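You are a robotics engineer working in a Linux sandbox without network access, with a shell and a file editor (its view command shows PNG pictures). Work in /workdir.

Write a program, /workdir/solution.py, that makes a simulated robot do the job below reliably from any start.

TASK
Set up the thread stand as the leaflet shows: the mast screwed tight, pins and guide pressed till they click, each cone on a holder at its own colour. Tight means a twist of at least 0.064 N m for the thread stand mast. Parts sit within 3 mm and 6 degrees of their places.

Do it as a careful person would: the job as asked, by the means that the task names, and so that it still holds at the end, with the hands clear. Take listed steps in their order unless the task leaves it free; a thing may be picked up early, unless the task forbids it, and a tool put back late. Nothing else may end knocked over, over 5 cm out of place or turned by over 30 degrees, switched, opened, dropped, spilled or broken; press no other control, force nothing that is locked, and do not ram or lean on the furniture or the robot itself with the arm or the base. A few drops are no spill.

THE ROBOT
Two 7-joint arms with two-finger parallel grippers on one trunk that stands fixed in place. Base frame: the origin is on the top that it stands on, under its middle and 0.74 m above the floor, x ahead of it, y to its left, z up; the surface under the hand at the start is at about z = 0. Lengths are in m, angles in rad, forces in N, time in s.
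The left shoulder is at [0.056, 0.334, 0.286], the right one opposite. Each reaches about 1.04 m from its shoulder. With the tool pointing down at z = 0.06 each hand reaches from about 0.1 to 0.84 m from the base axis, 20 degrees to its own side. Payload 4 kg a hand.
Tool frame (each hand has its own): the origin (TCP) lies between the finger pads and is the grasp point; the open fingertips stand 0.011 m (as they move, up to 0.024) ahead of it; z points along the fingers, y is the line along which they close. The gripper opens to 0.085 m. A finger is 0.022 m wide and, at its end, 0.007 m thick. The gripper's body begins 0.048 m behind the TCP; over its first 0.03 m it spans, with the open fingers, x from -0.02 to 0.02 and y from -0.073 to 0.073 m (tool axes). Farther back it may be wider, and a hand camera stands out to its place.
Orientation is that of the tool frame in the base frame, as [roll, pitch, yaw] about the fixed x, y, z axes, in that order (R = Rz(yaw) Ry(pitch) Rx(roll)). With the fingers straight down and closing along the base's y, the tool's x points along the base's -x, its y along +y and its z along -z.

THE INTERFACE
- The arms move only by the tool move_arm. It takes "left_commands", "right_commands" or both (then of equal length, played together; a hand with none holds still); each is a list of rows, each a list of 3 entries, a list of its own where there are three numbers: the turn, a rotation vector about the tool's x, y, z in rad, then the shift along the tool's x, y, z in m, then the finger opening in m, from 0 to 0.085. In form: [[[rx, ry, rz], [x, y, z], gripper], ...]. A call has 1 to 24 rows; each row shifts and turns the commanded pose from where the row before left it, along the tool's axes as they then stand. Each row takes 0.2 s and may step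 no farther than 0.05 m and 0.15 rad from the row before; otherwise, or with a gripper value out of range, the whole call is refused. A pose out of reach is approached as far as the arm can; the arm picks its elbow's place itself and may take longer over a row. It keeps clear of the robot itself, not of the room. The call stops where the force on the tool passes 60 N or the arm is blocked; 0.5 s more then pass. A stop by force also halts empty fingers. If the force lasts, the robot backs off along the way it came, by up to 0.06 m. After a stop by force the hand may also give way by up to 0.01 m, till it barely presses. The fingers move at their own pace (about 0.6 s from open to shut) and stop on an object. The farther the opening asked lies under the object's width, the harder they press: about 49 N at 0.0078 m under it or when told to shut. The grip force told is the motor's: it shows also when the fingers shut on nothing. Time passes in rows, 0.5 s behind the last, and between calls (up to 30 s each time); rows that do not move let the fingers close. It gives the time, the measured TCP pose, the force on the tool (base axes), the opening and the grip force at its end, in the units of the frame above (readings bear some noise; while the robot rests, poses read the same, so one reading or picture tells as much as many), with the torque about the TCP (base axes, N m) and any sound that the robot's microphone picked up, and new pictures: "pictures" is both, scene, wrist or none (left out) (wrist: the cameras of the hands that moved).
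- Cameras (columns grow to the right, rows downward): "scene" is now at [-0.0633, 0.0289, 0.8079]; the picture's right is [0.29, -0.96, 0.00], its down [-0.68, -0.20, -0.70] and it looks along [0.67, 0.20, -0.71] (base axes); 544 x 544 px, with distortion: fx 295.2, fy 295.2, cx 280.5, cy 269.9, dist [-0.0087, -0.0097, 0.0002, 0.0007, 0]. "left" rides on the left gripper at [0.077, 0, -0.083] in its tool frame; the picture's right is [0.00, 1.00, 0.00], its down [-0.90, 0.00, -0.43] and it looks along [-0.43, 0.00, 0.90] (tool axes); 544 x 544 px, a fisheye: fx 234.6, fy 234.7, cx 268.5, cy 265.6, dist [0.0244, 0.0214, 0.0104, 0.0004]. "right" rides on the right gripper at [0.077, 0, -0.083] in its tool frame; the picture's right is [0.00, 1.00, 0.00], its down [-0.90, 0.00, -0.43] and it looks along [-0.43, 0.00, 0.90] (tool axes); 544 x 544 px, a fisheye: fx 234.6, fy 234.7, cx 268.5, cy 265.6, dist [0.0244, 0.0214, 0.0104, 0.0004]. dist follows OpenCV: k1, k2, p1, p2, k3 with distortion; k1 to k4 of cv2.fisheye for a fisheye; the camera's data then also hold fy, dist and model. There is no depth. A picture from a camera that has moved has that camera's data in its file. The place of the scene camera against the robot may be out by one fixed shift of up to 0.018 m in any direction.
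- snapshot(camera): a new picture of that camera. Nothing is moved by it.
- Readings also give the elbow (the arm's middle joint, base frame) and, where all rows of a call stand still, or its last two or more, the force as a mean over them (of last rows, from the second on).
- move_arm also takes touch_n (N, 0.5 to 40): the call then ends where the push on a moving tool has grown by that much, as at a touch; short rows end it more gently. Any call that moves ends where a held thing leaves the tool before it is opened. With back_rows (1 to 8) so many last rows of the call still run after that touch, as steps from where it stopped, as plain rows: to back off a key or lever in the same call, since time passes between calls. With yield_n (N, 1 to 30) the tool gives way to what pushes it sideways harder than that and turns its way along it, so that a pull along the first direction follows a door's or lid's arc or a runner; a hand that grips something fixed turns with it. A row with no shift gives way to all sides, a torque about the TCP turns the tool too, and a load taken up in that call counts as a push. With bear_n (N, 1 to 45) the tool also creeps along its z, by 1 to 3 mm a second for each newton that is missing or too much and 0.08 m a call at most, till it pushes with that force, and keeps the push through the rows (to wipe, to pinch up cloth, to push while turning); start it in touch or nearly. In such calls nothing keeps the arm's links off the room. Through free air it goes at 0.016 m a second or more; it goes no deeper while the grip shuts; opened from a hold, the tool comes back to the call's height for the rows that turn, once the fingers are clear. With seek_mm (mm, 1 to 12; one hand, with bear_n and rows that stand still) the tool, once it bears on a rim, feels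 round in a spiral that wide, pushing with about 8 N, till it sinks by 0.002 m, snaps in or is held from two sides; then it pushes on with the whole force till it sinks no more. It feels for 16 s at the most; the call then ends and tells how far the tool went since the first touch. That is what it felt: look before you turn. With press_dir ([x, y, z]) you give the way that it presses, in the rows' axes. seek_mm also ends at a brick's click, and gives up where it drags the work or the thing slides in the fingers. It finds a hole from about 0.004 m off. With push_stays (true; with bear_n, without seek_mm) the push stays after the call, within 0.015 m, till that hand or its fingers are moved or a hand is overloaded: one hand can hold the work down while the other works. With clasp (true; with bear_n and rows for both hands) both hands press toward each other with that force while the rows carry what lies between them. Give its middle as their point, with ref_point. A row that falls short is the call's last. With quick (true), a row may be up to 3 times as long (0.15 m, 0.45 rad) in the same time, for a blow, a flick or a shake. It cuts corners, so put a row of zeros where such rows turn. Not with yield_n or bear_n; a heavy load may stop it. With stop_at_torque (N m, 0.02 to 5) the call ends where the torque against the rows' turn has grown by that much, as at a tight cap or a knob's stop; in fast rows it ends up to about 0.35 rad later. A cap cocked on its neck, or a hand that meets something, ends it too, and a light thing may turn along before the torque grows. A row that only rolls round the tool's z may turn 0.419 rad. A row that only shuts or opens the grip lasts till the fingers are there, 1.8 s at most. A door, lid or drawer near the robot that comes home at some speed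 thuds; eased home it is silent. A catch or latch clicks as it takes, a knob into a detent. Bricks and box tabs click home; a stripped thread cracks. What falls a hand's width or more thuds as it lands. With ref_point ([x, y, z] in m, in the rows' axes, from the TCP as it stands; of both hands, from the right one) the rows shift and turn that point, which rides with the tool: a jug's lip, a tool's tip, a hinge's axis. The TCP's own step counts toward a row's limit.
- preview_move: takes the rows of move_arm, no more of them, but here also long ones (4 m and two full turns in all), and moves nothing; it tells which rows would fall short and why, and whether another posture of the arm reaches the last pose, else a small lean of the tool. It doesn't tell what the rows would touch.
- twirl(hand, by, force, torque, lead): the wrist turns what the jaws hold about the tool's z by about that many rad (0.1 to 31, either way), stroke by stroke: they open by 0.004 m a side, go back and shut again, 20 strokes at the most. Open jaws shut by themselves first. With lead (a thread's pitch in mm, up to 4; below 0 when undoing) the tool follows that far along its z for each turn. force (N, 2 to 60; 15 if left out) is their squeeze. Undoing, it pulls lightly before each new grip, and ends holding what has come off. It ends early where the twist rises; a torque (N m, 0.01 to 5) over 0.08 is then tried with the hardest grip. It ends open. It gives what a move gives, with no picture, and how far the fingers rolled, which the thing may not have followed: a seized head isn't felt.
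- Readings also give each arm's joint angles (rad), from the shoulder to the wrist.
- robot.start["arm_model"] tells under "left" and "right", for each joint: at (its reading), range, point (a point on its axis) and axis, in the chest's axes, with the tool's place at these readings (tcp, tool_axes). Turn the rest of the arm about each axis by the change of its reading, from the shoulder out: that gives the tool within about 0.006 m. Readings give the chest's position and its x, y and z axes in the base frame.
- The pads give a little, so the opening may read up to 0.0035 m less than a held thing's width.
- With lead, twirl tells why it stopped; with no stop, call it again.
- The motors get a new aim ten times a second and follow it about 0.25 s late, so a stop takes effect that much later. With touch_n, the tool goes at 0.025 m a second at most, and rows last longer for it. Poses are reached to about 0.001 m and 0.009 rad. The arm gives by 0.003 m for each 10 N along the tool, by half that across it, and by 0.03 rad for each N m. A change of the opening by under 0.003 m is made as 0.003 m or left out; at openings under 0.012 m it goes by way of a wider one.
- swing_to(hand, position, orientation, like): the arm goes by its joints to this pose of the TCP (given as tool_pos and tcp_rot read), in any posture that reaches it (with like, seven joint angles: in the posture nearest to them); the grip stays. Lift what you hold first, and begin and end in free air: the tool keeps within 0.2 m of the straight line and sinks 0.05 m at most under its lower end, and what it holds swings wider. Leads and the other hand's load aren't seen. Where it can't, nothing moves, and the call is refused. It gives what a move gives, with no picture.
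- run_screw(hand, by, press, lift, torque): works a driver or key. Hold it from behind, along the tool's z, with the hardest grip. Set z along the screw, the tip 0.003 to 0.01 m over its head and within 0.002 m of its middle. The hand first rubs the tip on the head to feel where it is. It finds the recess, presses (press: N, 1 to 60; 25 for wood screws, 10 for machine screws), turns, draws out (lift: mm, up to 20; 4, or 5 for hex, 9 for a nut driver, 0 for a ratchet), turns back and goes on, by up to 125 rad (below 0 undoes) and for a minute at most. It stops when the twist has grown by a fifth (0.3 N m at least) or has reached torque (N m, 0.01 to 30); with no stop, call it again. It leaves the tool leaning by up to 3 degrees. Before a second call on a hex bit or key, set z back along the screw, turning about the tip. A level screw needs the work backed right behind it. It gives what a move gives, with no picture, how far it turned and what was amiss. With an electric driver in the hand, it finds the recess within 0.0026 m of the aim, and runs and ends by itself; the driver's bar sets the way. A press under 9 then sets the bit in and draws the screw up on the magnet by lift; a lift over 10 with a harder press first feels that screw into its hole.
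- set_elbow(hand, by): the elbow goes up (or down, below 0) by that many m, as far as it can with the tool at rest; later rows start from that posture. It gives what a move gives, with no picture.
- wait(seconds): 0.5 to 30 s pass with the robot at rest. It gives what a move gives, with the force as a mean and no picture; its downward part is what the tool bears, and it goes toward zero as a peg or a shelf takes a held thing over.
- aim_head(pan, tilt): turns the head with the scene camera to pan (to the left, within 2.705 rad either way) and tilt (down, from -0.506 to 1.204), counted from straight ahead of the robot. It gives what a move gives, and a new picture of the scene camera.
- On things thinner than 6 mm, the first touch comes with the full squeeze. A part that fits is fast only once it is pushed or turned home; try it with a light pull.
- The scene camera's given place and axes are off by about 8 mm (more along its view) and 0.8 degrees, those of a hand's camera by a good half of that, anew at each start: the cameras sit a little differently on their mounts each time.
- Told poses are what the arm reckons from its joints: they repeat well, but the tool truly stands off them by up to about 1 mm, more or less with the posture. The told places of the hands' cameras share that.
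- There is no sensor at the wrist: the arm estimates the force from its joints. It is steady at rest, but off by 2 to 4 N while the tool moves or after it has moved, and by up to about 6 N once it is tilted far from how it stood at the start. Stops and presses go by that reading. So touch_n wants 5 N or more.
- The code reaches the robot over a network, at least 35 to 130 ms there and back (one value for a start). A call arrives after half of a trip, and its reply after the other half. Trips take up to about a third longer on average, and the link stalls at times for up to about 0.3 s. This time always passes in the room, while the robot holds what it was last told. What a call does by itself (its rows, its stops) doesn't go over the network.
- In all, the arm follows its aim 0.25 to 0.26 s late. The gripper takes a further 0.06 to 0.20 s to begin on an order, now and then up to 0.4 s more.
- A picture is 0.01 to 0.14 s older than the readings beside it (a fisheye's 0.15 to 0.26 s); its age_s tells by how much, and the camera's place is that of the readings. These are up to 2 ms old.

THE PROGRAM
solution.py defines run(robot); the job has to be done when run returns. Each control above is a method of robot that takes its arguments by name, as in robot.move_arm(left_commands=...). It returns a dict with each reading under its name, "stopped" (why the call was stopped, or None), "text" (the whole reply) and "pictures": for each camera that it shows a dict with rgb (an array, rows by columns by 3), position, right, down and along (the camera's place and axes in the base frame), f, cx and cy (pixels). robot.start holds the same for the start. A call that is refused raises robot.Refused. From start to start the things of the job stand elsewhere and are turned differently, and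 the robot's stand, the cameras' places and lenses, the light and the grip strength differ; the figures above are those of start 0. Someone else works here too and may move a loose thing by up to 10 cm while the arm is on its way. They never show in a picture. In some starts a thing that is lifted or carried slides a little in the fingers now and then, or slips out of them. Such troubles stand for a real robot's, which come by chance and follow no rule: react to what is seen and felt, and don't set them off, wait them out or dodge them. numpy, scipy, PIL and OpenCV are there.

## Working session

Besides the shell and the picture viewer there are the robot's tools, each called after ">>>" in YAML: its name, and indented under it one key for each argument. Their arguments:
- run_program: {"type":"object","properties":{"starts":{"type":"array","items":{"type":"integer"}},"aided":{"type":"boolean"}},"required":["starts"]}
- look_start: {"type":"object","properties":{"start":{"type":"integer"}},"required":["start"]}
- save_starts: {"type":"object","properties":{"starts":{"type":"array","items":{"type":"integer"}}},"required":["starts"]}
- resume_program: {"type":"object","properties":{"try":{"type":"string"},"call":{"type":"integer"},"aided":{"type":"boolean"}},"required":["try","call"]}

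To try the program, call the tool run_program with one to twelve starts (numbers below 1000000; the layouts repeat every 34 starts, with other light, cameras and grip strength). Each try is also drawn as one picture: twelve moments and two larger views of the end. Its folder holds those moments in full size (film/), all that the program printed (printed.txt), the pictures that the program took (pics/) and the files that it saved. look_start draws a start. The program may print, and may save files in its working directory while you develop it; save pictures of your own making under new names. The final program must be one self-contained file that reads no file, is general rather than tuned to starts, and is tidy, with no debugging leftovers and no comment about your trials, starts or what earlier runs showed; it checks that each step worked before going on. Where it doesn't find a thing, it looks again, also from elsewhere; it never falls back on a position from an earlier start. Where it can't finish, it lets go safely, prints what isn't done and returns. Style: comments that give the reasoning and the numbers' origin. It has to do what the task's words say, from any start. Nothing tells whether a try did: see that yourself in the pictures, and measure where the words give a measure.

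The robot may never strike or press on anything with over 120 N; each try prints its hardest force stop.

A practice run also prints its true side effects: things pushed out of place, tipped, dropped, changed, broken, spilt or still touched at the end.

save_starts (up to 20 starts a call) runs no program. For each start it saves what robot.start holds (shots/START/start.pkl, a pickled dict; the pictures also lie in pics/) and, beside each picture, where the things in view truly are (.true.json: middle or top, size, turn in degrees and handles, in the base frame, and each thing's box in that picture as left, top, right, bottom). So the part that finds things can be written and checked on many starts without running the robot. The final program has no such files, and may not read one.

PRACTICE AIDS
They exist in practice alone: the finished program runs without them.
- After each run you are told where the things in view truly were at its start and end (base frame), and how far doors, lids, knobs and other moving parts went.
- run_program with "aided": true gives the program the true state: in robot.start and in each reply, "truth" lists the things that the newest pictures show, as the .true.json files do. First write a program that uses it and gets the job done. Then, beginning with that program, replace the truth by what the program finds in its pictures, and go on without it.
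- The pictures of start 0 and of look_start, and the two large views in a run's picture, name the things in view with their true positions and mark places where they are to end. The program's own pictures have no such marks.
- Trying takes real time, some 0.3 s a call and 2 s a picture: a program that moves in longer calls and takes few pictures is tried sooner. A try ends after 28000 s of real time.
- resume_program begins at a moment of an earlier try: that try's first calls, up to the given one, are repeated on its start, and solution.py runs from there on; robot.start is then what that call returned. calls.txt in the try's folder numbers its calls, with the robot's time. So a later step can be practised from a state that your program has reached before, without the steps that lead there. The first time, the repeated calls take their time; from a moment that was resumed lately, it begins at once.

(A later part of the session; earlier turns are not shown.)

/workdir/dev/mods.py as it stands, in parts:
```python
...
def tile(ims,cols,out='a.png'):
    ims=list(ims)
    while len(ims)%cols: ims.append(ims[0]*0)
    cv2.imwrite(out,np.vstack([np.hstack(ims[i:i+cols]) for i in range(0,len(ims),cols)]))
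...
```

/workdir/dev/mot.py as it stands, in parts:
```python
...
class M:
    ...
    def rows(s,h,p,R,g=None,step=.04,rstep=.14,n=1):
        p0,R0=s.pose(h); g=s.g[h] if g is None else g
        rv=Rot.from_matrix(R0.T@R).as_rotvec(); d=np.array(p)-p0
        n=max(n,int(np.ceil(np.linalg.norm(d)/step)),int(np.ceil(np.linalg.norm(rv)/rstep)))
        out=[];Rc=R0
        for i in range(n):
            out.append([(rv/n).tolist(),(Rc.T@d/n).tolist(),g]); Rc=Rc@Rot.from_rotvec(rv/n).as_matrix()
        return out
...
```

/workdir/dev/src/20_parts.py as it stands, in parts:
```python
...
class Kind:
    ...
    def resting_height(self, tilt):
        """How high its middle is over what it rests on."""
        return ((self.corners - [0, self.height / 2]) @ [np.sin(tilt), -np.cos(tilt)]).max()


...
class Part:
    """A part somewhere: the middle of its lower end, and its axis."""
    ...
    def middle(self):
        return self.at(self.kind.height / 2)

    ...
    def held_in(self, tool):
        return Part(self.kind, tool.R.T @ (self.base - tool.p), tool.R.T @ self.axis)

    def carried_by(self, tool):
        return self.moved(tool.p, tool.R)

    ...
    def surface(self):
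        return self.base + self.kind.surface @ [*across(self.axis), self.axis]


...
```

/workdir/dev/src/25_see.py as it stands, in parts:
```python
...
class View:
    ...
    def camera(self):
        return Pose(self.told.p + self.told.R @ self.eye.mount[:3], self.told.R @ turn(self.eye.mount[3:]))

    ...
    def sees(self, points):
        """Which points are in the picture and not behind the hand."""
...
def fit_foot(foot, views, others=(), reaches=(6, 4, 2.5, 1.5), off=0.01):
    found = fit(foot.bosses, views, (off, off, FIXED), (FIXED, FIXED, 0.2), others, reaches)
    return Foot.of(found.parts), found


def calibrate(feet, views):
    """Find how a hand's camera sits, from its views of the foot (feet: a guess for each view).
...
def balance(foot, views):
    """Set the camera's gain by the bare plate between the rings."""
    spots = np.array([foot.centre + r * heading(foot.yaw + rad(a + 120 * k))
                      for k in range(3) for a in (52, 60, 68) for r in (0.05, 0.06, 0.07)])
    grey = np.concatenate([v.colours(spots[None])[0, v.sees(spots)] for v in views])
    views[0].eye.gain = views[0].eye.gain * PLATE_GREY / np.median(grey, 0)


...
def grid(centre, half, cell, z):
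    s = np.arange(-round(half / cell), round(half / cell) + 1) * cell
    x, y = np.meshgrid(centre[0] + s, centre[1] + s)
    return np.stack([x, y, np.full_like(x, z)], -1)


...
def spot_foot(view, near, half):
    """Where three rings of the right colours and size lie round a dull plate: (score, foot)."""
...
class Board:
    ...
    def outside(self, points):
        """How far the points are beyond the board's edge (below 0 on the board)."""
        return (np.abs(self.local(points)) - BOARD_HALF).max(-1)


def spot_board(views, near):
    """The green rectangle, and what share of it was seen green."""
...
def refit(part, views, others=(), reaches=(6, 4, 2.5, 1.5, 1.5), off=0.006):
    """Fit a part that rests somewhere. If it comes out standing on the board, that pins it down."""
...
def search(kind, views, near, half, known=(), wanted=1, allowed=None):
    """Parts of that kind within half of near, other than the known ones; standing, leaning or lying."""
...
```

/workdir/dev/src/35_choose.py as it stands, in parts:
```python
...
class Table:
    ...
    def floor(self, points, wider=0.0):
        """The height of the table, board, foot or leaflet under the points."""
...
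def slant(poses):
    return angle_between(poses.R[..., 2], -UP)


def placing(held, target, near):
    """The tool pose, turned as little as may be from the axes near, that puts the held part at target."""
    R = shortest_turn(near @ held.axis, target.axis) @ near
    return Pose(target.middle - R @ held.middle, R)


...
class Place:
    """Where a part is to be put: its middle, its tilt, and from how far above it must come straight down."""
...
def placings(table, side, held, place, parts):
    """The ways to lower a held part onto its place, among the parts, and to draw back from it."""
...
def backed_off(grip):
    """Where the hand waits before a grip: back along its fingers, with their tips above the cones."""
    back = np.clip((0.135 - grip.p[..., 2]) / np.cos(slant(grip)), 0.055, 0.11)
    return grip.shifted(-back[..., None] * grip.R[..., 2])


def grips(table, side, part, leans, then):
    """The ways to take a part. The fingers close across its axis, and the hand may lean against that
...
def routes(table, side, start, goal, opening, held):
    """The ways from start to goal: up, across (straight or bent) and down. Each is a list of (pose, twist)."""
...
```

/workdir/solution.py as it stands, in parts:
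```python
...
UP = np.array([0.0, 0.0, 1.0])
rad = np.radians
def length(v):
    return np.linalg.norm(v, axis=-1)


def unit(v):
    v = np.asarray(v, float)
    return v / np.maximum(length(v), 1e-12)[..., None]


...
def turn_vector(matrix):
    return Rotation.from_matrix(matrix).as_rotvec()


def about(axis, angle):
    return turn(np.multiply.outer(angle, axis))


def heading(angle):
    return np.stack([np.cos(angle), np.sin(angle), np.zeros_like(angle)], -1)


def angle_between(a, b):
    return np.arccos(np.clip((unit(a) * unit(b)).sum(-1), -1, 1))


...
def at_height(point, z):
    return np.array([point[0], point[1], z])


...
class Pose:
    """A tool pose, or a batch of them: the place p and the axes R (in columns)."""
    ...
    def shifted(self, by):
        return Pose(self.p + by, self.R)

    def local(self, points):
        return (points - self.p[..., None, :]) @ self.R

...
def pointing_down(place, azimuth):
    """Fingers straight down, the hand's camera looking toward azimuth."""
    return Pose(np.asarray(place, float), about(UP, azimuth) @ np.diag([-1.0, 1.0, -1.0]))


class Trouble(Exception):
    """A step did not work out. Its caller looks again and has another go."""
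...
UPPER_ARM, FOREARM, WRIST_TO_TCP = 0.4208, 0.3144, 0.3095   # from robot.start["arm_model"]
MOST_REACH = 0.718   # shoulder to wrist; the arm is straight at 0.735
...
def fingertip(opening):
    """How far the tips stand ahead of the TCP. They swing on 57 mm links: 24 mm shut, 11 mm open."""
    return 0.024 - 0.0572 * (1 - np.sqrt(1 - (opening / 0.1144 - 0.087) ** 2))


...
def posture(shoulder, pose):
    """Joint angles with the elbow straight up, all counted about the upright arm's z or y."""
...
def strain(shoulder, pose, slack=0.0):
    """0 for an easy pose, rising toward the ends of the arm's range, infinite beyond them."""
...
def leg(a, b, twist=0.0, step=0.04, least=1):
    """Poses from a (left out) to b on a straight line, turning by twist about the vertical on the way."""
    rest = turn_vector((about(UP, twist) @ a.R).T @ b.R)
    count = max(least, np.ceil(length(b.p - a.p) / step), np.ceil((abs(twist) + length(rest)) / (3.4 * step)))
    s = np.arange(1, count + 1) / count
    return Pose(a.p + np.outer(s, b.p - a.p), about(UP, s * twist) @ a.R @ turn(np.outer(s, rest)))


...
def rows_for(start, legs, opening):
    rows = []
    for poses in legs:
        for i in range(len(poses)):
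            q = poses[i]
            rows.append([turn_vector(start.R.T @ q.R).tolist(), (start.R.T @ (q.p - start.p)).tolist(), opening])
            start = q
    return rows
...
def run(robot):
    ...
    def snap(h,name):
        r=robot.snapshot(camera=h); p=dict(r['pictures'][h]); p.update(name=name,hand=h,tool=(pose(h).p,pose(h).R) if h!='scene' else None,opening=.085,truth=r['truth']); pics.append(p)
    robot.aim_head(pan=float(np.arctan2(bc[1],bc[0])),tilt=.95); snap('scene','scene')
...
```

```bash
cd /workdir/dev; cat > src/40_arm.py <<'E'


# ----------------------------------------------------------------------------------------------
# Driving one arm
# ----------------------------------------------------------------------------------------------
OPEN = 0.085
STIFFNESS = 2200.0   # N/m, of arm and pads together when pressing down
JOINT_SIGNS = {"left": (-1, 1, 1, 1, 1, 1, 1), "right": (1, 1, -1, 1, -1, 1, -1)}   # against posture()


def apart(a, b):
    """The distance and the angle between two poses."""
    return length(a.p - b.p), length(turn_vector(a.R.T @ b.R))


class Arm:
    def __init__(self, robot, side):
        self.robot, self.side, self.shoulder = robot, side, SHOULDERS[side]
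        self.eye = Eye()
        self.opening = OPEN    # as asked for
        self.held = None       # the part in the fingers, in tool axes
        self.clicked = self.parked = False
        self.free_force = 0.0
        self.note(robot.start)

    def note(self, reply):
        axes = Rotation.from_euler("xyz", reply[self.side + "_tcp_rot"]).as_matrix()
        self.pose = Pose(np.array(reply[self.side + "_tool_pos"], float), axes)
        self.width, self.force = reply[self.side + "_grip_width"], reply[self.side + "_force"][2]
        self.clicked |= "snap" in str(reply.get("heard"))
        return reply.get("stopped")

    @property
    def load(self):
        return self.held.carried_by(self.pose)

    @property
    def gap(self):
        """How far apart the fingers are meant to be."""
        return HANDLING[self.held.kind].width if self.held else self.opening

    @property
    def push(self):
        return self.force - self.free_force

    def play(self, rows, **options):
        """Returns whether a touch ended the rows."""
        self.parked = False
        for i in range(0, len(rows), 24):
            stopped = self.note(self.robot.move_arm(**{self.side + "_commands": rows[i:i + 24]}, **options))
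            if self.held and (self.width < 0.5 * self.gap or "left" in str(stopped)):
                lost, self.held = self.load, None
                raise Dropped(lost)
            if stopped and not options:
                raise Trouble(f"the {self.side} arm was stopped: {stopped}")
            if stopped:
                return True
        return False

    def move(self, goal, step=0.03, **options):
        return self.play(rows_for(self.pose, [leg(self.pose, goal, step=step)], self.opening), **options)

    def nudge(self, up):
        self.move(self.pose.shifted(up * UP))

    def feel_to(self, goal):
        """A slow move among things, which should touch none."""
        if self.move(goal, step=0.005, touch_n=12):
            self.nudge(0.01)
            raise Trouble("the hand met something on its way")

    def settle(self, goal, within=0.0004):
        """Friction leaves the tool up to a millimetre short, so ask for the remainder again."""
        for _ in range(5):
            shift, angle = apart(self.pose, goal)
            if shift < within and angle < 12 * within:
                break
            self.move(goal, step=0.01)

    def grip(self, opening):
        self.opening = opening
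        self.move(self.pose)

    def let_go(self):
        opening, self.held = self.gap + RELEASE_GAP, None
        self.grip(opening)

    def rise(self, by):
        """Up, or back along the fingers too if straight up is out of reach."""
        for way in (UP, unit(UP - self.pose.R[:, 2]), -self.pose.R[:, 2]):
            if np.isfinite(strain(self.shoulder, self.pose.shifted(by * way), slack=0.2)):
                return self.move(self.pose.shifted(by * way), step=0.012)

    def lower(self, by):
        """Straight down till something bears: slowly where it first meets and where it lands.
        A touch is told 0.25 s late, so rows of 1.5 mm overshoot by some 4 N."""
        self.free_force = self.force
        steps = [0.0015] * 8 + [0.004] * int(max(by - 0.028, 0) / 0.004)
        steps += [0.0015] * int((by - sum(steps)) / 0.0015 + 1)
        down = self.pose.R.T @ -UP
        return self.play([[[0, 0, 0], (down * step).tolist(), self.opening] for step in steps], touch_n=7)

    def press(self, most, lowest):
        """Press down till it clicks, the push is most, or the tool has sunk to lowest; then ease off."""
        for _ in range(25):
            if self.clicked or self.push > most - 1 or self.pose.p[2] < lowest:
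                break
            self.nudge(-np.clip((most - self.push) / STIFFNESS, 0.0008, 0.003))
        hardest = self.push
        self.ease()
        return hardest

    def ease(self):
        """Take the push off but for a little, so as not to pull on what has just been put there."""
        for _ in range(4):
            if self.push > 5:
                self.nudge((self.push - 3) / STIFFNESS * 0.9)

    def look(self):
        self.note(self.robot.wait(seconds=0.5))   # the picture is up to 0.26 s old
        return View(self.robot.snapshot(camera=self.side)["pictures"][self.side], self.eye, self.pose, self.width)

    def can_follow(self, stops):
        for step in (0.05, 0.08, 0.12, 0.2):
            legs = [leg(a, b, twist, step) for (a, _), (b, twist) in zip([(self.pose, 0), *stops], stops)]
            if len(rows := rows_for(self.pose, legs, self.opening)) <= 24:
                return "every row is in reach" in self.robot.preview_move(**{self.side + "_commands": rows})["text"]
        return False

    def follow(self, stops):
        """Up, across and down in separate calls: the arm would cut the corners of a single one."""
        (a, _), (middle, first), (b, second), (goal, _) = stops
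        step = 0.025 if self.held else 0.04
        if apart(self.pose, a)[0] > 0.002:
            self.move(a, step)
        self.play(rows_for(self.pose, [leg(self.pose, middle, first, step), leg(middle, b, second, step)], self.opening))
        shift, angle = apart(self.pose, b)
        if shift > 0.015 or angle > 0.08:
            raise Trouble(f"the {self.side} arm fell short of its way")
        self.settle(b, 0.002)
        if b.p[2] - goal.p[2] > 0.06:
            self.move(goal.shifted(0.04 * UP), step)
        if apart(self.pose, goal)[0] > 0.002:
            self.feel_to(goal)
        self.settle(goal, 0.001)

    @property
    def parking(self):
        """Out to its own side, above everything on the table, with all joints near their middles."""
        out = np.copysign(rad(45), self.shoulder[1])
        return pointing_down(at_height(self.shoulder + 0.40 * heading(out), 0.36), out + np.pi)

    def swing_home(self):
        """By the joints, which also undoes what posture the elbow has drifted into. Begin high up."""
        pose = self.parking
        self.note(self.robot.swing_to(hand=self.side, position=pose.p.tolist(),
                                      orientation=Rotation.from_matrix(pose.R).as_euler("xyz").tolist(),
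                                      like=(posture(self.shoulder, pose) * JOINT_SIGNS[self.side]).tolist()))
        self.parked = True


class Dropped(Trouble):
    def __init__(self, part):
        super().__init__(f"the {part.kind.name} slipped out of the fingers")
        self.part = part
E
cat > src/50_job.py <<'E'


# ----------------------------------------------------------------------------------------------
# The job
# ----------------------------------------------------------------------------------------------
# The leaflet's steps, each a list of (kind, colour of its place); within a step the order is free.
STEPS = [[(MAST, None)], [(PIN, c) for c in COLOURS], [(HOLDER, c) for c in COLOURS],
         [(CONES[c], c) for c in COLOURS], [(GUIDE, None)]]
LEANS = np.array([0, *(s * a for a in (8, 15, 22, 30, 38, 45, 52, 60, 68, 75, 83, 90, 100, 110) for s in (1, -1))])
TWIST = 0.2   # N m: three times what the task calls tight, half of what the fingers can give
# Where to feel for a hole, in units of the step between tries. Across the fingers a part is centred
# by them, so the first tries are along them.
FEELING = sorted(((x + y % 2 / 2, y * 0.87) for x in range(-4, 4) for y in range(-2, 3)),
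                 key=lambda q: np.hypot(q[0], 1.4 * q[1]))[:21]


def called(step):
    kind, colour = step
    return f"{kind.name} at {colour}" if kind in (PIN, HOLDER) else kind.name


class Job:
    def __init__(self, robot):
        self.robot, self.table = robot, Table()
        self.arms = [Arm(robot, side) for side in SHOULDERS]
        self.tight = False
        self.hint = None   # where a part that has gone was last

    # -- getting about -------------------------------------------------------------------------
    def travel(self, arm, goal):
        """Returns False, with this arm unmoved, if there is no way there."""
        for other in self.arms:
            if other is not arm:
                self.park(other)
        for _, stops in itertools.islice(routes(self.table, arm.side, arm.pose, goal, arm.gap, arm.held), 4):
            if arm.can_follow(stops):
                arm.follow(stops)
                return True
        return False

    def park(self, arm):
        if arm.parked:
            return
        for _, stops in itertools.islice(routes(self.table, arm.side, arm.pose, arm.parking, arm.gap, None), 4):
            if arm.can_follow(stops):
                arm.follow(stops)
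                break
        else:
            self.climb(arm)
        arm.swing_home()

    def climb(self, arm):
        """To parking height, drawing in toward the shoulder as far as the reach asks."""
        for _ in range(2):
            arm.rise(np.clip(arm.parking.p[2] - arm.pose.p[2], 0, 0.08))
        out = at_height(arm.pose.p - arm.shoulder, 0)
        arm.move(Pose(at_height(arm.shoulder + unit(out) * np.clip(length(out), 0.3, 0.55), arm.parking.p[2]), arm.pose.R))

    def look_down_on(self, point, arm, spin):
        """A view from over point, or as near to there as the arm reaches. The camera is turned by spin
        from the last joint's middle."""
        out = at_height(point - arm.shoulder, 0)
        farthest = np.sqrt((MOST_REACH - 0.012) ** 2 - (point[2] + WRIST_TO_TCP - arm.shoulder[2]) ** 2)
        place = at_height(arm.shoulder + unit(out) * np.clip(length(out), 0.24, farthest), point[2])
        arm.opening = OPEN
        if self.travel(arm, pointing_down(place, np.arctan2(out[1], out[0]) + np.pi + spin)):
            return [arm.look()]
        return []

    def nearest_arm(self, point):
        return min(self.arms, key=lambda a: abs(length((point - a.shoulder)[:2]) - 0.45) + 0.12 * a.parked)

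    # -- finding things ------------------------------------------------------------------------
    def get_ready(self):
        """Learn how the hands' cameras sit, and what stands where."""
        for arm in self.arms:
            self.climb(arm)
        for arm in self.arms:
            arm.swing_home()
        self.table.foot = self.foot_from_head()
        views = [view for arm in self.arms for view in self.calibrated_views(arm)]
        board, green = spot_board(views, self.table.foot.centre)
        collars = search(COLLAR, views, board.centre, 0.35, wanted=3, allowed=lambda p: board.outside(p) < -0.015)
        if green < 0.5 or not collars:
            raise Trouble("the board with its collars was not found")
        # The pins' collars are on the board's far side from the leaflet.
        side = -np.sign(board.local(np.mean([c.part.base for c in collars], 0))[1])
        self.table.board = board = replace(board, toward_leaflet=side * board.toward_leaflet)
        for end in sorted((-0.2, 0.2), key=lambda s: self.nearest_arm(board.centre + s * board.along).parked):
            views += self.survey(board.centre + end * board.along)
        self.table.collars = [f.part for f in search(COLLAR, views, board.centre, 0.35, wanted=3,
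                                                     allowed=lambda p: board.outside(p) < -0.015)]
        self.table.loose = [Part(PIN, at_height(c.base, BOARD_TOP), UP) for c in self.table.collars]
        for kind in (*CONES.values(), HOLDER, MAST, GUIDE):
            self.add_found(kind, views, board.centre, 0.45)

    def foot_from_head(self):
        picture = self.robot.snapshot(camera="scene")["pictures"]["scene"]
        for pan in (0.0, 0.7, -0.7, None):
            score, foot = spot_foot(View(picture, Eye()), (0.5, 0.0), 0.6)
            if score > 0.03:
                return foot
            if pan is not None:
                picture = self.robot.aim_head(pan=pan, tilt=0.9)["pictures"]["scene"]
        raise Trouble("the foot of the stand was not found")

    def calibrated_views(self, arm):
        """Views of the foot's rings from two heights, two places and two sides tell the camera's mount."""
        for _ in range(3):
            views, feet = [], []
            for back, z, spin in ((0.12, 0.22, -1.75), (0, 0.22, -1.75), (0, 0.15, -1.75), (0, 0.15, 1.75), (0.12, 0.22, 1.75)):
                centre = self.table.foot.centre
                point = at_height(centre + back * unit(at_height(arm.shoulder - centre, 0)), z)
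                for view in self.look_down_on(point, arm, spin):
                    score, foot = spot_foot(view, centre, 0.2)
                    if score > 0.1:
                        self.table.foot = foot
                        views.append(view)
                        feet.append(foot)
            if len(views) >= 4:
                foot, share = calibrate(feet, views)
                if share > 0.7:
                    self.table.foot = foot
                    balance(foot, views)
                    return views
            arm.eye = Eye()
        raise Trouble(f"the {arm.side} camera could not be calibrated on the foot")

    def survey(self, point):
        arm = self.nearest_arm(point)
        spins = (1.4, -1.4) if posture(arm.shoulder, arm.pose)[6] * SPIN_SIGN > 0 else (-1.4, 1.4)
        return [view for spin in spins for view in self.look_down_on(at_height(point, 0.23), arm, spin)]

    def missing(self, kind):
        wanted = sum(step[0] is kind and step not in self.table.done for steps in STEPS for step in steps)
        return wanted - sum(p.kind is kind for p in self.table.loose)

    def add_found(self, kind, views, near, half):
        table = self.table
        if views and self.missing(kind):
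            found = search(kind, views, near, half, table.parts(), self.missing(kind),
                           lambda p: table.board.outside(p) < 0.25 and table.floor(p) < 0.05)
            table.loose += [f.part for f in found]

    def find(self, kind):
        """Look round, from where it was last, till all parts of the kind are accounted for."""
        board = self.table.board
        points = [board.centre + a * board.along + b * board.toward_leaflet
                  for a, b in ((0, -0.03), (0.18, 0), (-0.18, 0), (0.36, 0), (-0.36, 0), (0.12, -0.2), (-0.12, -0.2))]
        if self.hint is not None:
            points = [self.hint, *sorted(points, key=lambda p: length(p - self.hint))]
        for point in points:
            if not self.missing(kind):
                return
            views = self.survey(point)
            for view in views:
                self.follow_foot(view)
            self.add_found(kind, views, point, 0.25)
        if self.missing(kind):
            raise Trouble(f"a {kind.name} was not found")

    def follow_foot(self, view, hidden_by=()):
        """Each arm's reckoning is off by about a millimetre in its own way, and the foot may get moved,
        so it is measured anew in every view. Returns whether it was seen."""
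        table = self.table
        others = [*table.parts(), *hidden_by]
        foot, found = fit_foot(table.foot, [view], others)
        if found.count > 100 and found.share < 0.5:
            _, foot = spot_foot(view, table.foot.centre, 0.15)
            foot, found = fit_foot(foot or table.foot, [view], hidden_by, (10, 7, 4, 2.5, 1.5))
        if found.count > 60 and found.share >= 0.5:
            table.foot = foot
            return True
        return False

    def follow_others(self, view, but):
        """Anything else near the hand that has plainly gone from its place is sought in this view."""
        table = self.table
        for part in [p for p in table.loose if p is not but and p.kind is not PIN]:
            if length(part.middle - view.camera.p) < 0.3 and view.sees(part.surface[::9]).mean() > 0.8:
                found = fit([part], [view], 0.004, 0.05, table.parts(but=part), (5, 3, 1.5))
                if found.count > 50 and found.share < 0.3:
                    for moved in search(part.kind, [view], part.middle, 0.15, table.parts(but=part)):
                        table.loose[table.loose.index(part)] = moved.part

    def locate(self, part, views):
        """The part as these close views show it."""
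        table = self.table
        collars = [c for c in table.collars if part.kind is PIN and length(c.base - part.base) < 0.005]
        if collars:   # the collar shows better than the pin, whose bright top then tells the rest
            others = [p for p in table.parts(but=part) if p not in collars]
            pair = fit([Part(PIN, collars[0].base, UP), *collars], views, (0.004, 0.004, FIXED), FIXED, others)
            found = fit(pair.parts[:1], views, (0.0005, 0.0005, FIXED), (0.01, 0.01, FIXED),
                        [*others, pair.parts[1]], (3, 2, 1.5), pivot=pair.part.base)
            return found.part if pair.share > 0.5 and found.share > 0.3 else None
        found = refit(part, views, table.parts(but=part))
        return found.part if found.share > 0.5 and found.count > 20 else None

    # -- choosing ------------------------------------------------------------------------------
    def place_for(self, step):
        spec = HANDLING[step[0]]
        return Place(self.table.seat(*step).middle, depth=spec.entry - spec.seat)

    def ways_to_put(self, arm, held, places, but=None):
        """(cost, pose, place), the cheapest first."""
        parts = self.table.parts(but)
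        ways = [zip(placings(self.table, arm.side, held, place, parts), itertools.repeat(place)) for place in places]
        return ((cost, pose, place) for (cost, pose), place in heapq.merge(*ways, key=lambda way: way[0][0]))

    def ways_to_take(self, part, places):
        """(cost, arm, grip) for the grips from which the part can be put on one of the places."""
        def by(arm):
            def then(held):
                return next(self.ways_to_put(arm, held, places, but=part), NO_WAY)[0]
            return ((cost + 0.25 * arm.parked, arm, grip) for cost, grip in grips(self.table, arm.side, part, LEANS, then))
        return heapq.merge(*map(by, self.arms), key=lambda way: way[0])

    def free_places(self, kind, tilt, but=None):
        """The three roomiest spots of the board, to put a part down on for a new grip."""
        table = self.table
        spots = grid(table.board.centre, 0.3, 0.02, BOARD_TOP).reshape(-1, 3)
        room = np.min([length((spots - p.middle)[:, :2]) - (0.06 if p.kind.wire else 0.03) for p in table.parts(but)]
                      + [length((spots - table.foot.centre)[:, :2]) - FOOT_RADIUS, -table.board.outside(spots)], 0)
        places = []
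        for _ in range(3):
            spot = spots[room.argmax()]
            places.append(Place(spot + UP * kind.resting_height(tilt), tilt))
            room[length(spots - spot) < 0.06] = -np.inf
        return places

    # -- taking, carrying, putting down ----------------------------------------------------------
    def take(self, part, ways):
        table, spec = self.table, HANDLING[part.kind]
        for _, arm, grip in itertools.islice(ways, 5):
            arm.opening = spec.width + APPROACH_GAP
            if self.travel(arm, backed_off(grip)):
                break
        else:
            raise Trouble(f"the hand found no way to the {part.kind.name}")
        views, listed = [], part
        for final in (False, True):
            views.append(arm.look())
            if not final:
                self.follow_foot(views[0])
                self.follow_others(views[0], but=part)
            seen = self.locate(listed, views)
            if seen is None or length(seen.middle - part.middle) > 0.008 or angle_between(seen.axis, part.axis) > 0.2:
                table.loose.remove(listed)
                table.loose += [seen] if seen else []
                self.hint = part.middle
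                self.add_found(part.kind, views[-1:], part.middle, 0.16)
                raise Trouble(f"the {part.kind.name} is not where it was")
            grip, part = placing(part.held_in(grip), seen, grip.R), seen
            listed = table.loose[table.loose.index(listed)] = seen
            if not final:
                arm.settle(backed_off(grip), 0.0015)
                arm.feel_to(grip)
            arm.settle(grip, 0.0006)
        arm.grip(0.0)
        if abs(arm.width - spec.width) > 0.006:
            arm.grip(spec.width + APPROACH_GAP)
            raise Trouble(f"the fingers did not close on the {part.kind.name} as they should")
        held = part.held_in(arm.pose)
        axis = unit(held.axis * [1, 0, 1])   # the fingers centre and square it
        arm.held = Part(part.kind, held.middle * [1, 0, 1] - axis * part.kind.height / 2, axis)
        table.loose.remove(part)
        self.hint = part.middle
        arm.move(arm.pose.shifted(0.03 * UP), step=0.008)
        return arm

    def follow_load(self, arm, view):
        """See whether the part still sits in the fingers as it did; it may slide, or swing about the pads."""
        pads = arm.pose.p + 0.008 * arm.pose.R[:, 2]
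        options = dict(axes=arm.pose.R, pivot=pads)
        best = fit([arm.load], [view], (0.0006, 0.0005, 0.001), (0.008, 0.012, 0.008), reaches=(3, 2, 1.5), **options)
        if best.share < 0.8:
            for slide, swing in itertools.product((0, 0.006, 0.014), (0, 0.15, -0.15, 0.35, -0.35)):
                guess = arm.load.moved(-slide * UP, about(arm.pose.R[:, 1], swing), pads)
                tried = fit([guess], [view], (0.003, 0.0005, 0.005), (0.008, 0.08, 0.008), reaches=(8, 5, 3, 1.5), **options)
                if tried.share > best.share + 0.15 and tried.count > 0.5 * best.count:
                    best = tried
        arm.held = best.part.held_in(arm.pose)

    def carry(self, arm, places):
        """Take the load to over one of the places. Returns that place."""
        for _, pose, place in itertools.islice(self.ways_to_put(arm, arm.held, places), 6):
            if self.travel(arm, pose.shifted(UP * (place.depth + HOVER))):
                return place
        raise Trouble(f"there is no way to carry the {arm.held.kind.name} there")

    def put_down(self, arm, places):
        """Put the load down on the board, to be taken anew."""
        place = self.carry(arm, places)
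        self.follow_load(arm, arm.look())
        kind, lying = arm.held.kind, unit(at_height(arm.load.axis, 0))
        axis = UP * np.cos(place.tilt) + lying * np.sin(place.tilt)
        target = Part(kind, place.middle - axis * kind.height / 2, axis)
        arm.settle(placing(arm.held, target, arm.pose.R).shifted(HOVER * UP), 0.001)
        arm.lower(HOVER + 0.008)
        arm.ease()
        arm.let_go()
        self.table.loose.append(target)
        arm.rise(0.06)

    # -- putting together ------------------------------------------------------------------------
    def line_up(self, arm, step, over):
        """Measure the load and its seat in one view, so that the camera's errors cancel. Returns the tool
        pose that seats the load; and goes to that far over it if it is near, else returns None."""
        view = arm.look()
        self.follow_load(arm, view)
        seen = self.follow_foot(view, [arm.load])
        seat = self.table.seat(*step)
        if step[0] is GUIDE:   # the mast's own knob tells best where its tip is
            mast, *others = self.table.stand
            found = fit([mast], [view], (0.002, 0.002, FIXED), 0.01, [*others, arm.load], pivot=mast.at(0.15))
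            if found.share > 0.5:
                seat, seen = replace(seat, base=at_height(found.part.at(0.16), seat.base[2])), True
        if not seen:
            raise Trouble("the stand is not where it was")
        goal = placing(arm.held, seat, arm.pose.R)
        shift, angle = apart(arm.pose, goal.shifted(over * UP))
        if shift > HOVER + 0.004 or angle > 0.1:
            return None
        arm.settle(goal.shifted(max(over, arm.pose.p[2] - goal.p[2]) * UP), 0.0015)
        arm.settle(goal.shifted(over * UP))
        return goal

    def feel_in(self, arm, goal):
        """Lower the load till it is on or in its mate. Where it lands on the rim, try next to there."""
        spec = HANDLING[arm.held.kind]
        over = spec.entry - spec.seat + 0.003
        sideways = unit(at_height(goal.R[:, 1], 0))
        spacing = 0.003 if over > 0.05 else 0.0013   # holders and cones have wide mouths
        offsets = [spacing * (x * np.cross(sideways, UP) + y * sideways) for x, y in FEELING]
        heights = []

        def landing(offset):
            arm.settle(goal.shifted(offset + over * UP))
            arm.lower(over + 0.008)
            return arm.load.base[2]

        for offset in offsets:
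            heights.append(landing(offset))
            if heights[-1] < spec.caught or heights[-1] < max(heights) - 0.8 * (spec.entry - spec.caught) - 0.002:
                return
            arm.ease()
            arm.move(Pose(at_height(arm.pose.p, goal.p[2] + over + max(max(heights) - spec.entry, 0)), goal.R), step=0.006)
        raise Trouble(f"the {arm.held.kind.name} would not go on")

    def click_home(self, arm, step):
        """Press a pin or the guide till it clicks, which takes up to 45 N; the arm stops itself at 60."""
        kind = step[0]
        seat = self.table.seat(*step)
        in_hand = arm.pose.p[2] - arm.load.base[2]
        # A pin begins to slide through the fingers at about 30 N.
        arm.press(24 if kind is PIN else 53, seat.base[2] + in_hand - 0.005)
        top = at_height(arm.load.at(kind.height), seat.at(kind.height)[2])
        arm.let_go()
        if not arm.clicked:   # then press on its top with the shut fingers
            R = arm.pose.R
            arm.rise(0.045)
            arm.grip(0.0)
            poised = Pose(top + 0.008 * UP - fingertip(0) * R[:, 2], R)
            arm.settle(poised.shifted(0.006 * UP), 0.001)
            arm.settle(poised)
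            arm.lower(0.016)
            arm.press(53, poised.p[2] - 0.014)
            arm.rise(0.01)
            arm.grip(HANDLING[kind].width + APPROACH_GAP)
        return arm.clicked

    def is_seated(self, step, view):
        """Whether the view shows the part on its seat; if it is near there but not home, it is loose again."""
        self.follow_foot(view)
        seat = self.table.seat(*step)
        others = [self.table.seat(*s) for s in self.table.done if s != step]
        found = fit([seat], [view], (0.001, 0.001, 0.004), 0.02, others + self.table.foot.bosses, pivot=seat.base)
        return found.share > 0.4 and abs(found.part.base[2] - seat.base[2]) < 0.003

    def put_on(self, arm, steps):
        """Put the load on the handiest of its places."""
        places = [self.place_for(step) for step in steps]
        step = steps[[p is place for place in [self.carry(arm, places)] for p in places].index(True)]
        kind, spec = step[0], HANDLING[step[0]]
        for _ in range(3):
            depth = spec.entry - spec.seat
            goal = self.line_up(arm, step, depth + 0.004)
            goal = goal and self.line_up(arm, step, depth + 0.003)
            if goal:
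                break
            self.carry(arm, [self.place_for(step)])
        else:
            raise Trouble(f"the {kind.name} could not be lined up")
        arm.clicked = False
        self.feel_in(arm, goal)
        if kind in (PIN, GUIDE):
            if not self.click_home(arm, step):
                print(f"no click was heard from the {called(step)}")
        else:
            arm.ease()
            arm.let_go()
        self.table.done.append(step)
        arm.rise(max(goal.p[2] + max(depth, 0.03) + 0.025 - arm.pose.p[2], 0))
        if kind is not MAST and not self.is_seated(step, arm.look()):
            self.table.done.remove(step)
            self.hint = self.table.seat(*step).middle
            raise Trouble(f"the {called(step)} is not seated")

    def screw_tight(self):
        """Take the knob from straight above and turn it till the twist rises: four turns of 1.25 mm."""
        table = self.table
        for arm in sorted(self.arms, key=lambda a: a.parked):
            poses = pointing_down(np.tile(at_height(table.foot.centre, 0.227), (len(SPINS), 1)), SPINS)
            costs = strain(arm.shoulder, poses) + posture(arm.shoulder, poses)[:, 6] ** 2   # room for the strokes
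            arm.opening = HANDLING[MAST].width + APPROACH_GAP
            if np.isfinite(costs.min()) and self.travel(arm, poses[costs.argmin()]):
                break
        else:
            raise Trouble("neither hand gets over the mast")
        if not self.follow_foot(arm.look()) or length((table.foot.centre - arm.pose.p)[:2]) > 0.008:
            raise Trouble("the stand is not where it was")
        grip = Pose(at_height(table.foot.centre, 0.172), poses[costs.argmin()].R)
        arm.settle(grip.shifted(0.055 * UP), 0.001)
        arm.feel_to(grip)
        arm.settle(grip)
        stops = 0
        for _ in range(5):   # a second stop right after the first shows that it was no passing stiffness
            stops += "twist" in str(arm.note(self.robot.twirl(hand=arm.side, by=31, force=15, torque=TWIST, lead=1.25)))
            if stops == 2:
                break
        arm.grip(HANDLING[MAST].width + APPROACH_GAP)
        arm.rise(0.055)
        self.tight = stops == 2 and self.is_seated((MAST, None), arm.look())
        if not self.tight:
            raise Trouble("the mast did not screw down")

    def next_part(self, steps):
        """Deal with one part of this step of the leaflet: the most awkward one, while all places are free."""
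        table = self.table
        for kind in {kind for kind, _ in steps}:
            self.find(kind)
        choices = []
        for part in [p for p in table.loose if any(p.kind is kind for kind, _ in steps)]:
            its = [step for step in steps if step[0] is part.kind]
            ways = self.ways_to_take(part, [self.place_for(step) for step in its])
            best = next(ways, NO_WAY)
            choices.append((best[0], part, its, itertools.chain([best], ways)))
        cost, part, its, ways = max(choices, key=lambda c: c[0] if c[0] < 5 else -1)
        if cost < 5:
            return self.put_on(self.take(part, ways), its)
        # No grip suits both where it is and where it goes: stand it on the board, or else turn it there.
        for tilt in (0.0, rad(part.kind.lying or 0)):
            places = self.free_places(part.kind, tilt, but=part)
            if next(self.ways_to_take(part, places), NO_WAY)[0] < 7:
                return self.put_down(self.take(part, self.ways_to_take(part, places)), places)
        raise Trouble(f"the {part.kind.name} is out of reach")

    def come_free(self):
        """After trouble: put down what is held, and draw back."""
        for arm in self.arms:
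            if arm.held:
                try:
                    self.put_down(arm, self.free_places(arm.held.kind, 0.0))
                except Trouble:
                    if arm.held:
                        arm.lower(0.2)
                        arm.let_go()
            if not arm.parked:
                arm.rise(np.clip(0.2 - arm.pose.p[2], 0.02, 0.06))

    def to_do(self):
        return [step for steps in STEPS for step in steps if step not in self.table.done]

    def work(self):
        self.get_ready()
        troubles = 0
        while self.to_do():
            done = len(self.table.done)
            try:
                if done and not self.tight:
                    self.screw_tight()
                else:
                    steps = next(steps for steps in STEPS if self.to_do()[0] in steps)
                    self.next_part([step for step in steps if step in self.to_do()])
            except Trouble as trouble:
                print(f"{trouble}; trying again")
                if isinstance(trouble, Dropped):
                    self.hint = trouble.part.middle
                self.come_free()
            troubles = 0 if len(self.table.done) > done else troubles + 1
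            if troubles > 8:
                raise Trouble("too many goes at one step")


SPIN_SIGN = 1


def run(robot):
    job = Job(robot)
    try:
        job.work()
    except (Trouble, robot.Refused) as trouble:
        print(f"giving up: {trouble}")
        job.come_free()
    for arm in job.arms:
        job.park(arm)
    undone = [called(step) for step in job.to_do()] + ["tightening the mast"] * (not job.tight)
    print("not done: " + ", ".join(undone) if undone else "the thread stand is set up")
E
cat > debug.py <<'E'


# ---- development logging ----
import pickle as _pk, time as _tm, traceback as _tb
_LOG = open('log.txt', 'w'); _PICS = []; _S = {'t': 0, 'truth': None, 'job': None, 't0': _tm.time()}
np.set_printoptions(precision=4, suppress=True, linewidth=200)
def _log(*a): print('%6.1f' % _S['t'], *a, file=_LOG, flush=True)
_print = print
def print(*a, **k):
    _print(*a, **k)
    if 'file' not in k: _log('##', *a)
def _mm(v): return np.round(np.asarray(v) * 1000, 1).tolist()
def _ps(p): return None if p is None else (p.kind.name, p.base, p.axis)
def _wrap(cls, name, show):
    f = getattr(cls, name) if cls else globals()[name]
    def g(*a, **k):
        r = f(*a, **k); show(r, *a, **k); return r
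    setattr(cls, name, g) if cls else globals().__setitem__(name, g)
def _pre(cls, name, show):
    f = getattr(cls, name)
    def g(*a, **k):
        show(*a, **k); return f(*a, **k)
    setattr(cls, name, g)
class _Robot:
    def __init__(s, r): s.r = r; s.start = r.start; s.Refused = r.Refused; s.n = 0
    def __getattr__(s, name):
        def call(**k):
            r = getattr(s.r, name)(**k); s.n += 1; _S['t'] = r.get('time_s', _S['t']); _S['n'] = s.n
            if r.get('heard') or (r.get('stopped') and 'touch_n' not in k) or name == 'twirl' or (r.get('stopped') and 'push' not in r['stopped']):
                _log('  call', s.n, name, r.get('stopped'), r.get('heard'), r.get('fingers rolled', ''))
            if name == 'preview_move' and 'every row is in reach' not in r['text']: _log('  preview', r['text'][:200])
            if name == 'snapshot':
                job = _S['job']; p = dict(r['pictures'][k['camera']]); p.update(hand=k['camera'], t=_S['t'], call=s.n, truth=r.get('truth'))
                for arm in job.arms:
                    if arm.side == k['camera']:
                        p.update(tool=(arm.pose.p, arm.pose.R), opening=arm.width, held=_ps(arm.held), mount=arm.eye.mount.copy(), gain=arm.eye.gain.copy(),
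                                 foot=(job.table.foot.centre, job.table.foot.yaw), loose=[_ps(x) for x in job.table.loose], collars=[_ps(x) for x in job.table.collars], done=[(d[0].name, d[1]) for d in job.table.done])
                _PICS.append(p)
            return r
        return call
def _pstr(p): return None if p is None else '%s %s tilt %.1f' % (p.kind.name, _mm(p.middle), np.degrees(p.tilt))
_pre(Job, 'work', lambda s: _S.__setitem__('job', s))
_wrap(None, 'calibrate', lambda r, f, v: _log('calibrated', _mm(v[0].eye.mount), 'share %.2f' % r[1], _mm(r[0].centre)))
_wrap(None, 'search', lambda r, kind, *a, **k: _log('search', kind.name, *['| %s %.2f/%d' % (_pstr(f.part), f.share, f.count) for f in r]))
_pre(Job, 'take', lambda s, part, ways: _log('TAKE', _pstr(part), 'call', _S['n'], 'pic', len(_PICS), 'real %.0f' % (_tm.time() - _S['t0'])))
_wrap(Job, 'take', lambda arm, s, part, ways: _log('  took', arm.side, 'width', arm.width, 'slant %.0f' % np.degrees(slant(arm.pose)), 'held', _mm(arm.held.base), np.round(arm.held.axis, 3)))
_wrap(Job, 'locate', lambda r, s, part, views: _log('  locate', None if r is None else (_mm(r.middle - part.middle), round(float(np.degrees(r.tilt)), 1)), 'fit', _S['fit']))
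_wrap(None, 'fit', lambda r, *a, **k: _S.__setitem__('fit', '%.2f/%d' % (r.share, r.count)))
_f0 = Job.follow_load
def _fl(s, arm, view):
    h = arm.held; e = fit([arm.load], [view], FIXED, FIXED, reaches=(1.5,)); _f0(s, arm, view); e2 = fit([arm.load], [view], FIXED, FIXED, reaches=(1.5,))
    _log('  load pic', len(_PICS) - 1, 'moved', _mm(arm.held.base - h.base), '%.1f deg' % np.degrees(angle_between(h.axis, arm.held.axis)), 'share %.2f -> %.2f/%d' % (e.share, e2.share, e2.count))
Job.follow_load = _fl
_f1 = Job.follow_foot
def _ff(s, view, *a):
    f = s.table.foot; r = _f1(s, view, *a); _log('  foot', r, _mm(s.table.foot.centre - f.centre)[:2], _S['fit']); return r
Job.follow_foot = _ff
_wrap(Arm, 'lower', lambda r, s, by: _log('  lower', r, 'at', _mm(s.load.base if s.held else s.pose.p), 'push %.1f' % s.push, 'click', s.clicked))
_wrap(Arm, 'press', lambda r, s, *a: _log('  press', '%.1f' % r, 'at', _mm(s.load.base if s.held else s.pose.p), 'click', s.clicked))
_wrap(Job, 'is_seated', lambda r, s, step, view: _log('  seated', called(step), r, _S['fit'], 'pic', len(_PICS) - 1))
_wrap(Job, 'travel', lambda r, s, arm, goal: None if r else _log('  NO TRAVEL', arm.side, _mm(goal.p)))
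_pre(Job, 'put_down', lambda s, arm, places: _log('  PUT DOWN tilt', places[0].tilt))
_run = run
def run(robot):
    try:
        _run(_Robot(robot))
    except Exception:
        _log(_tb.format_exc()); raise
    finally:
        _log('END real %.0f' % (_tm.time() - _S['t0'])); _pk.dump(_PICS, open('pics.pkl', 'wb'))
E
cat > build.sh <<'E'
#!/bin/sh
cd /workdir/dev
cat src/[0-9]*.py > ../solution.py
[ "$1" = final ] || cat debug.py >> ../solution.py
python -m py_compile ../solution.py && rm -rf ../__pycache__ && wc -l ../solution.py
E
chmod +x build.sh; ./build.sh; python - <<'E'
from mods import *
for sp in (-1.4,1.4): print(posture(SHOULDERS['left'],pointing_down([.5,.33,.2],np.pi+sp))[6])
E
```

```text
1723 ../solution.py
1.4
-1.4000000000000004
```

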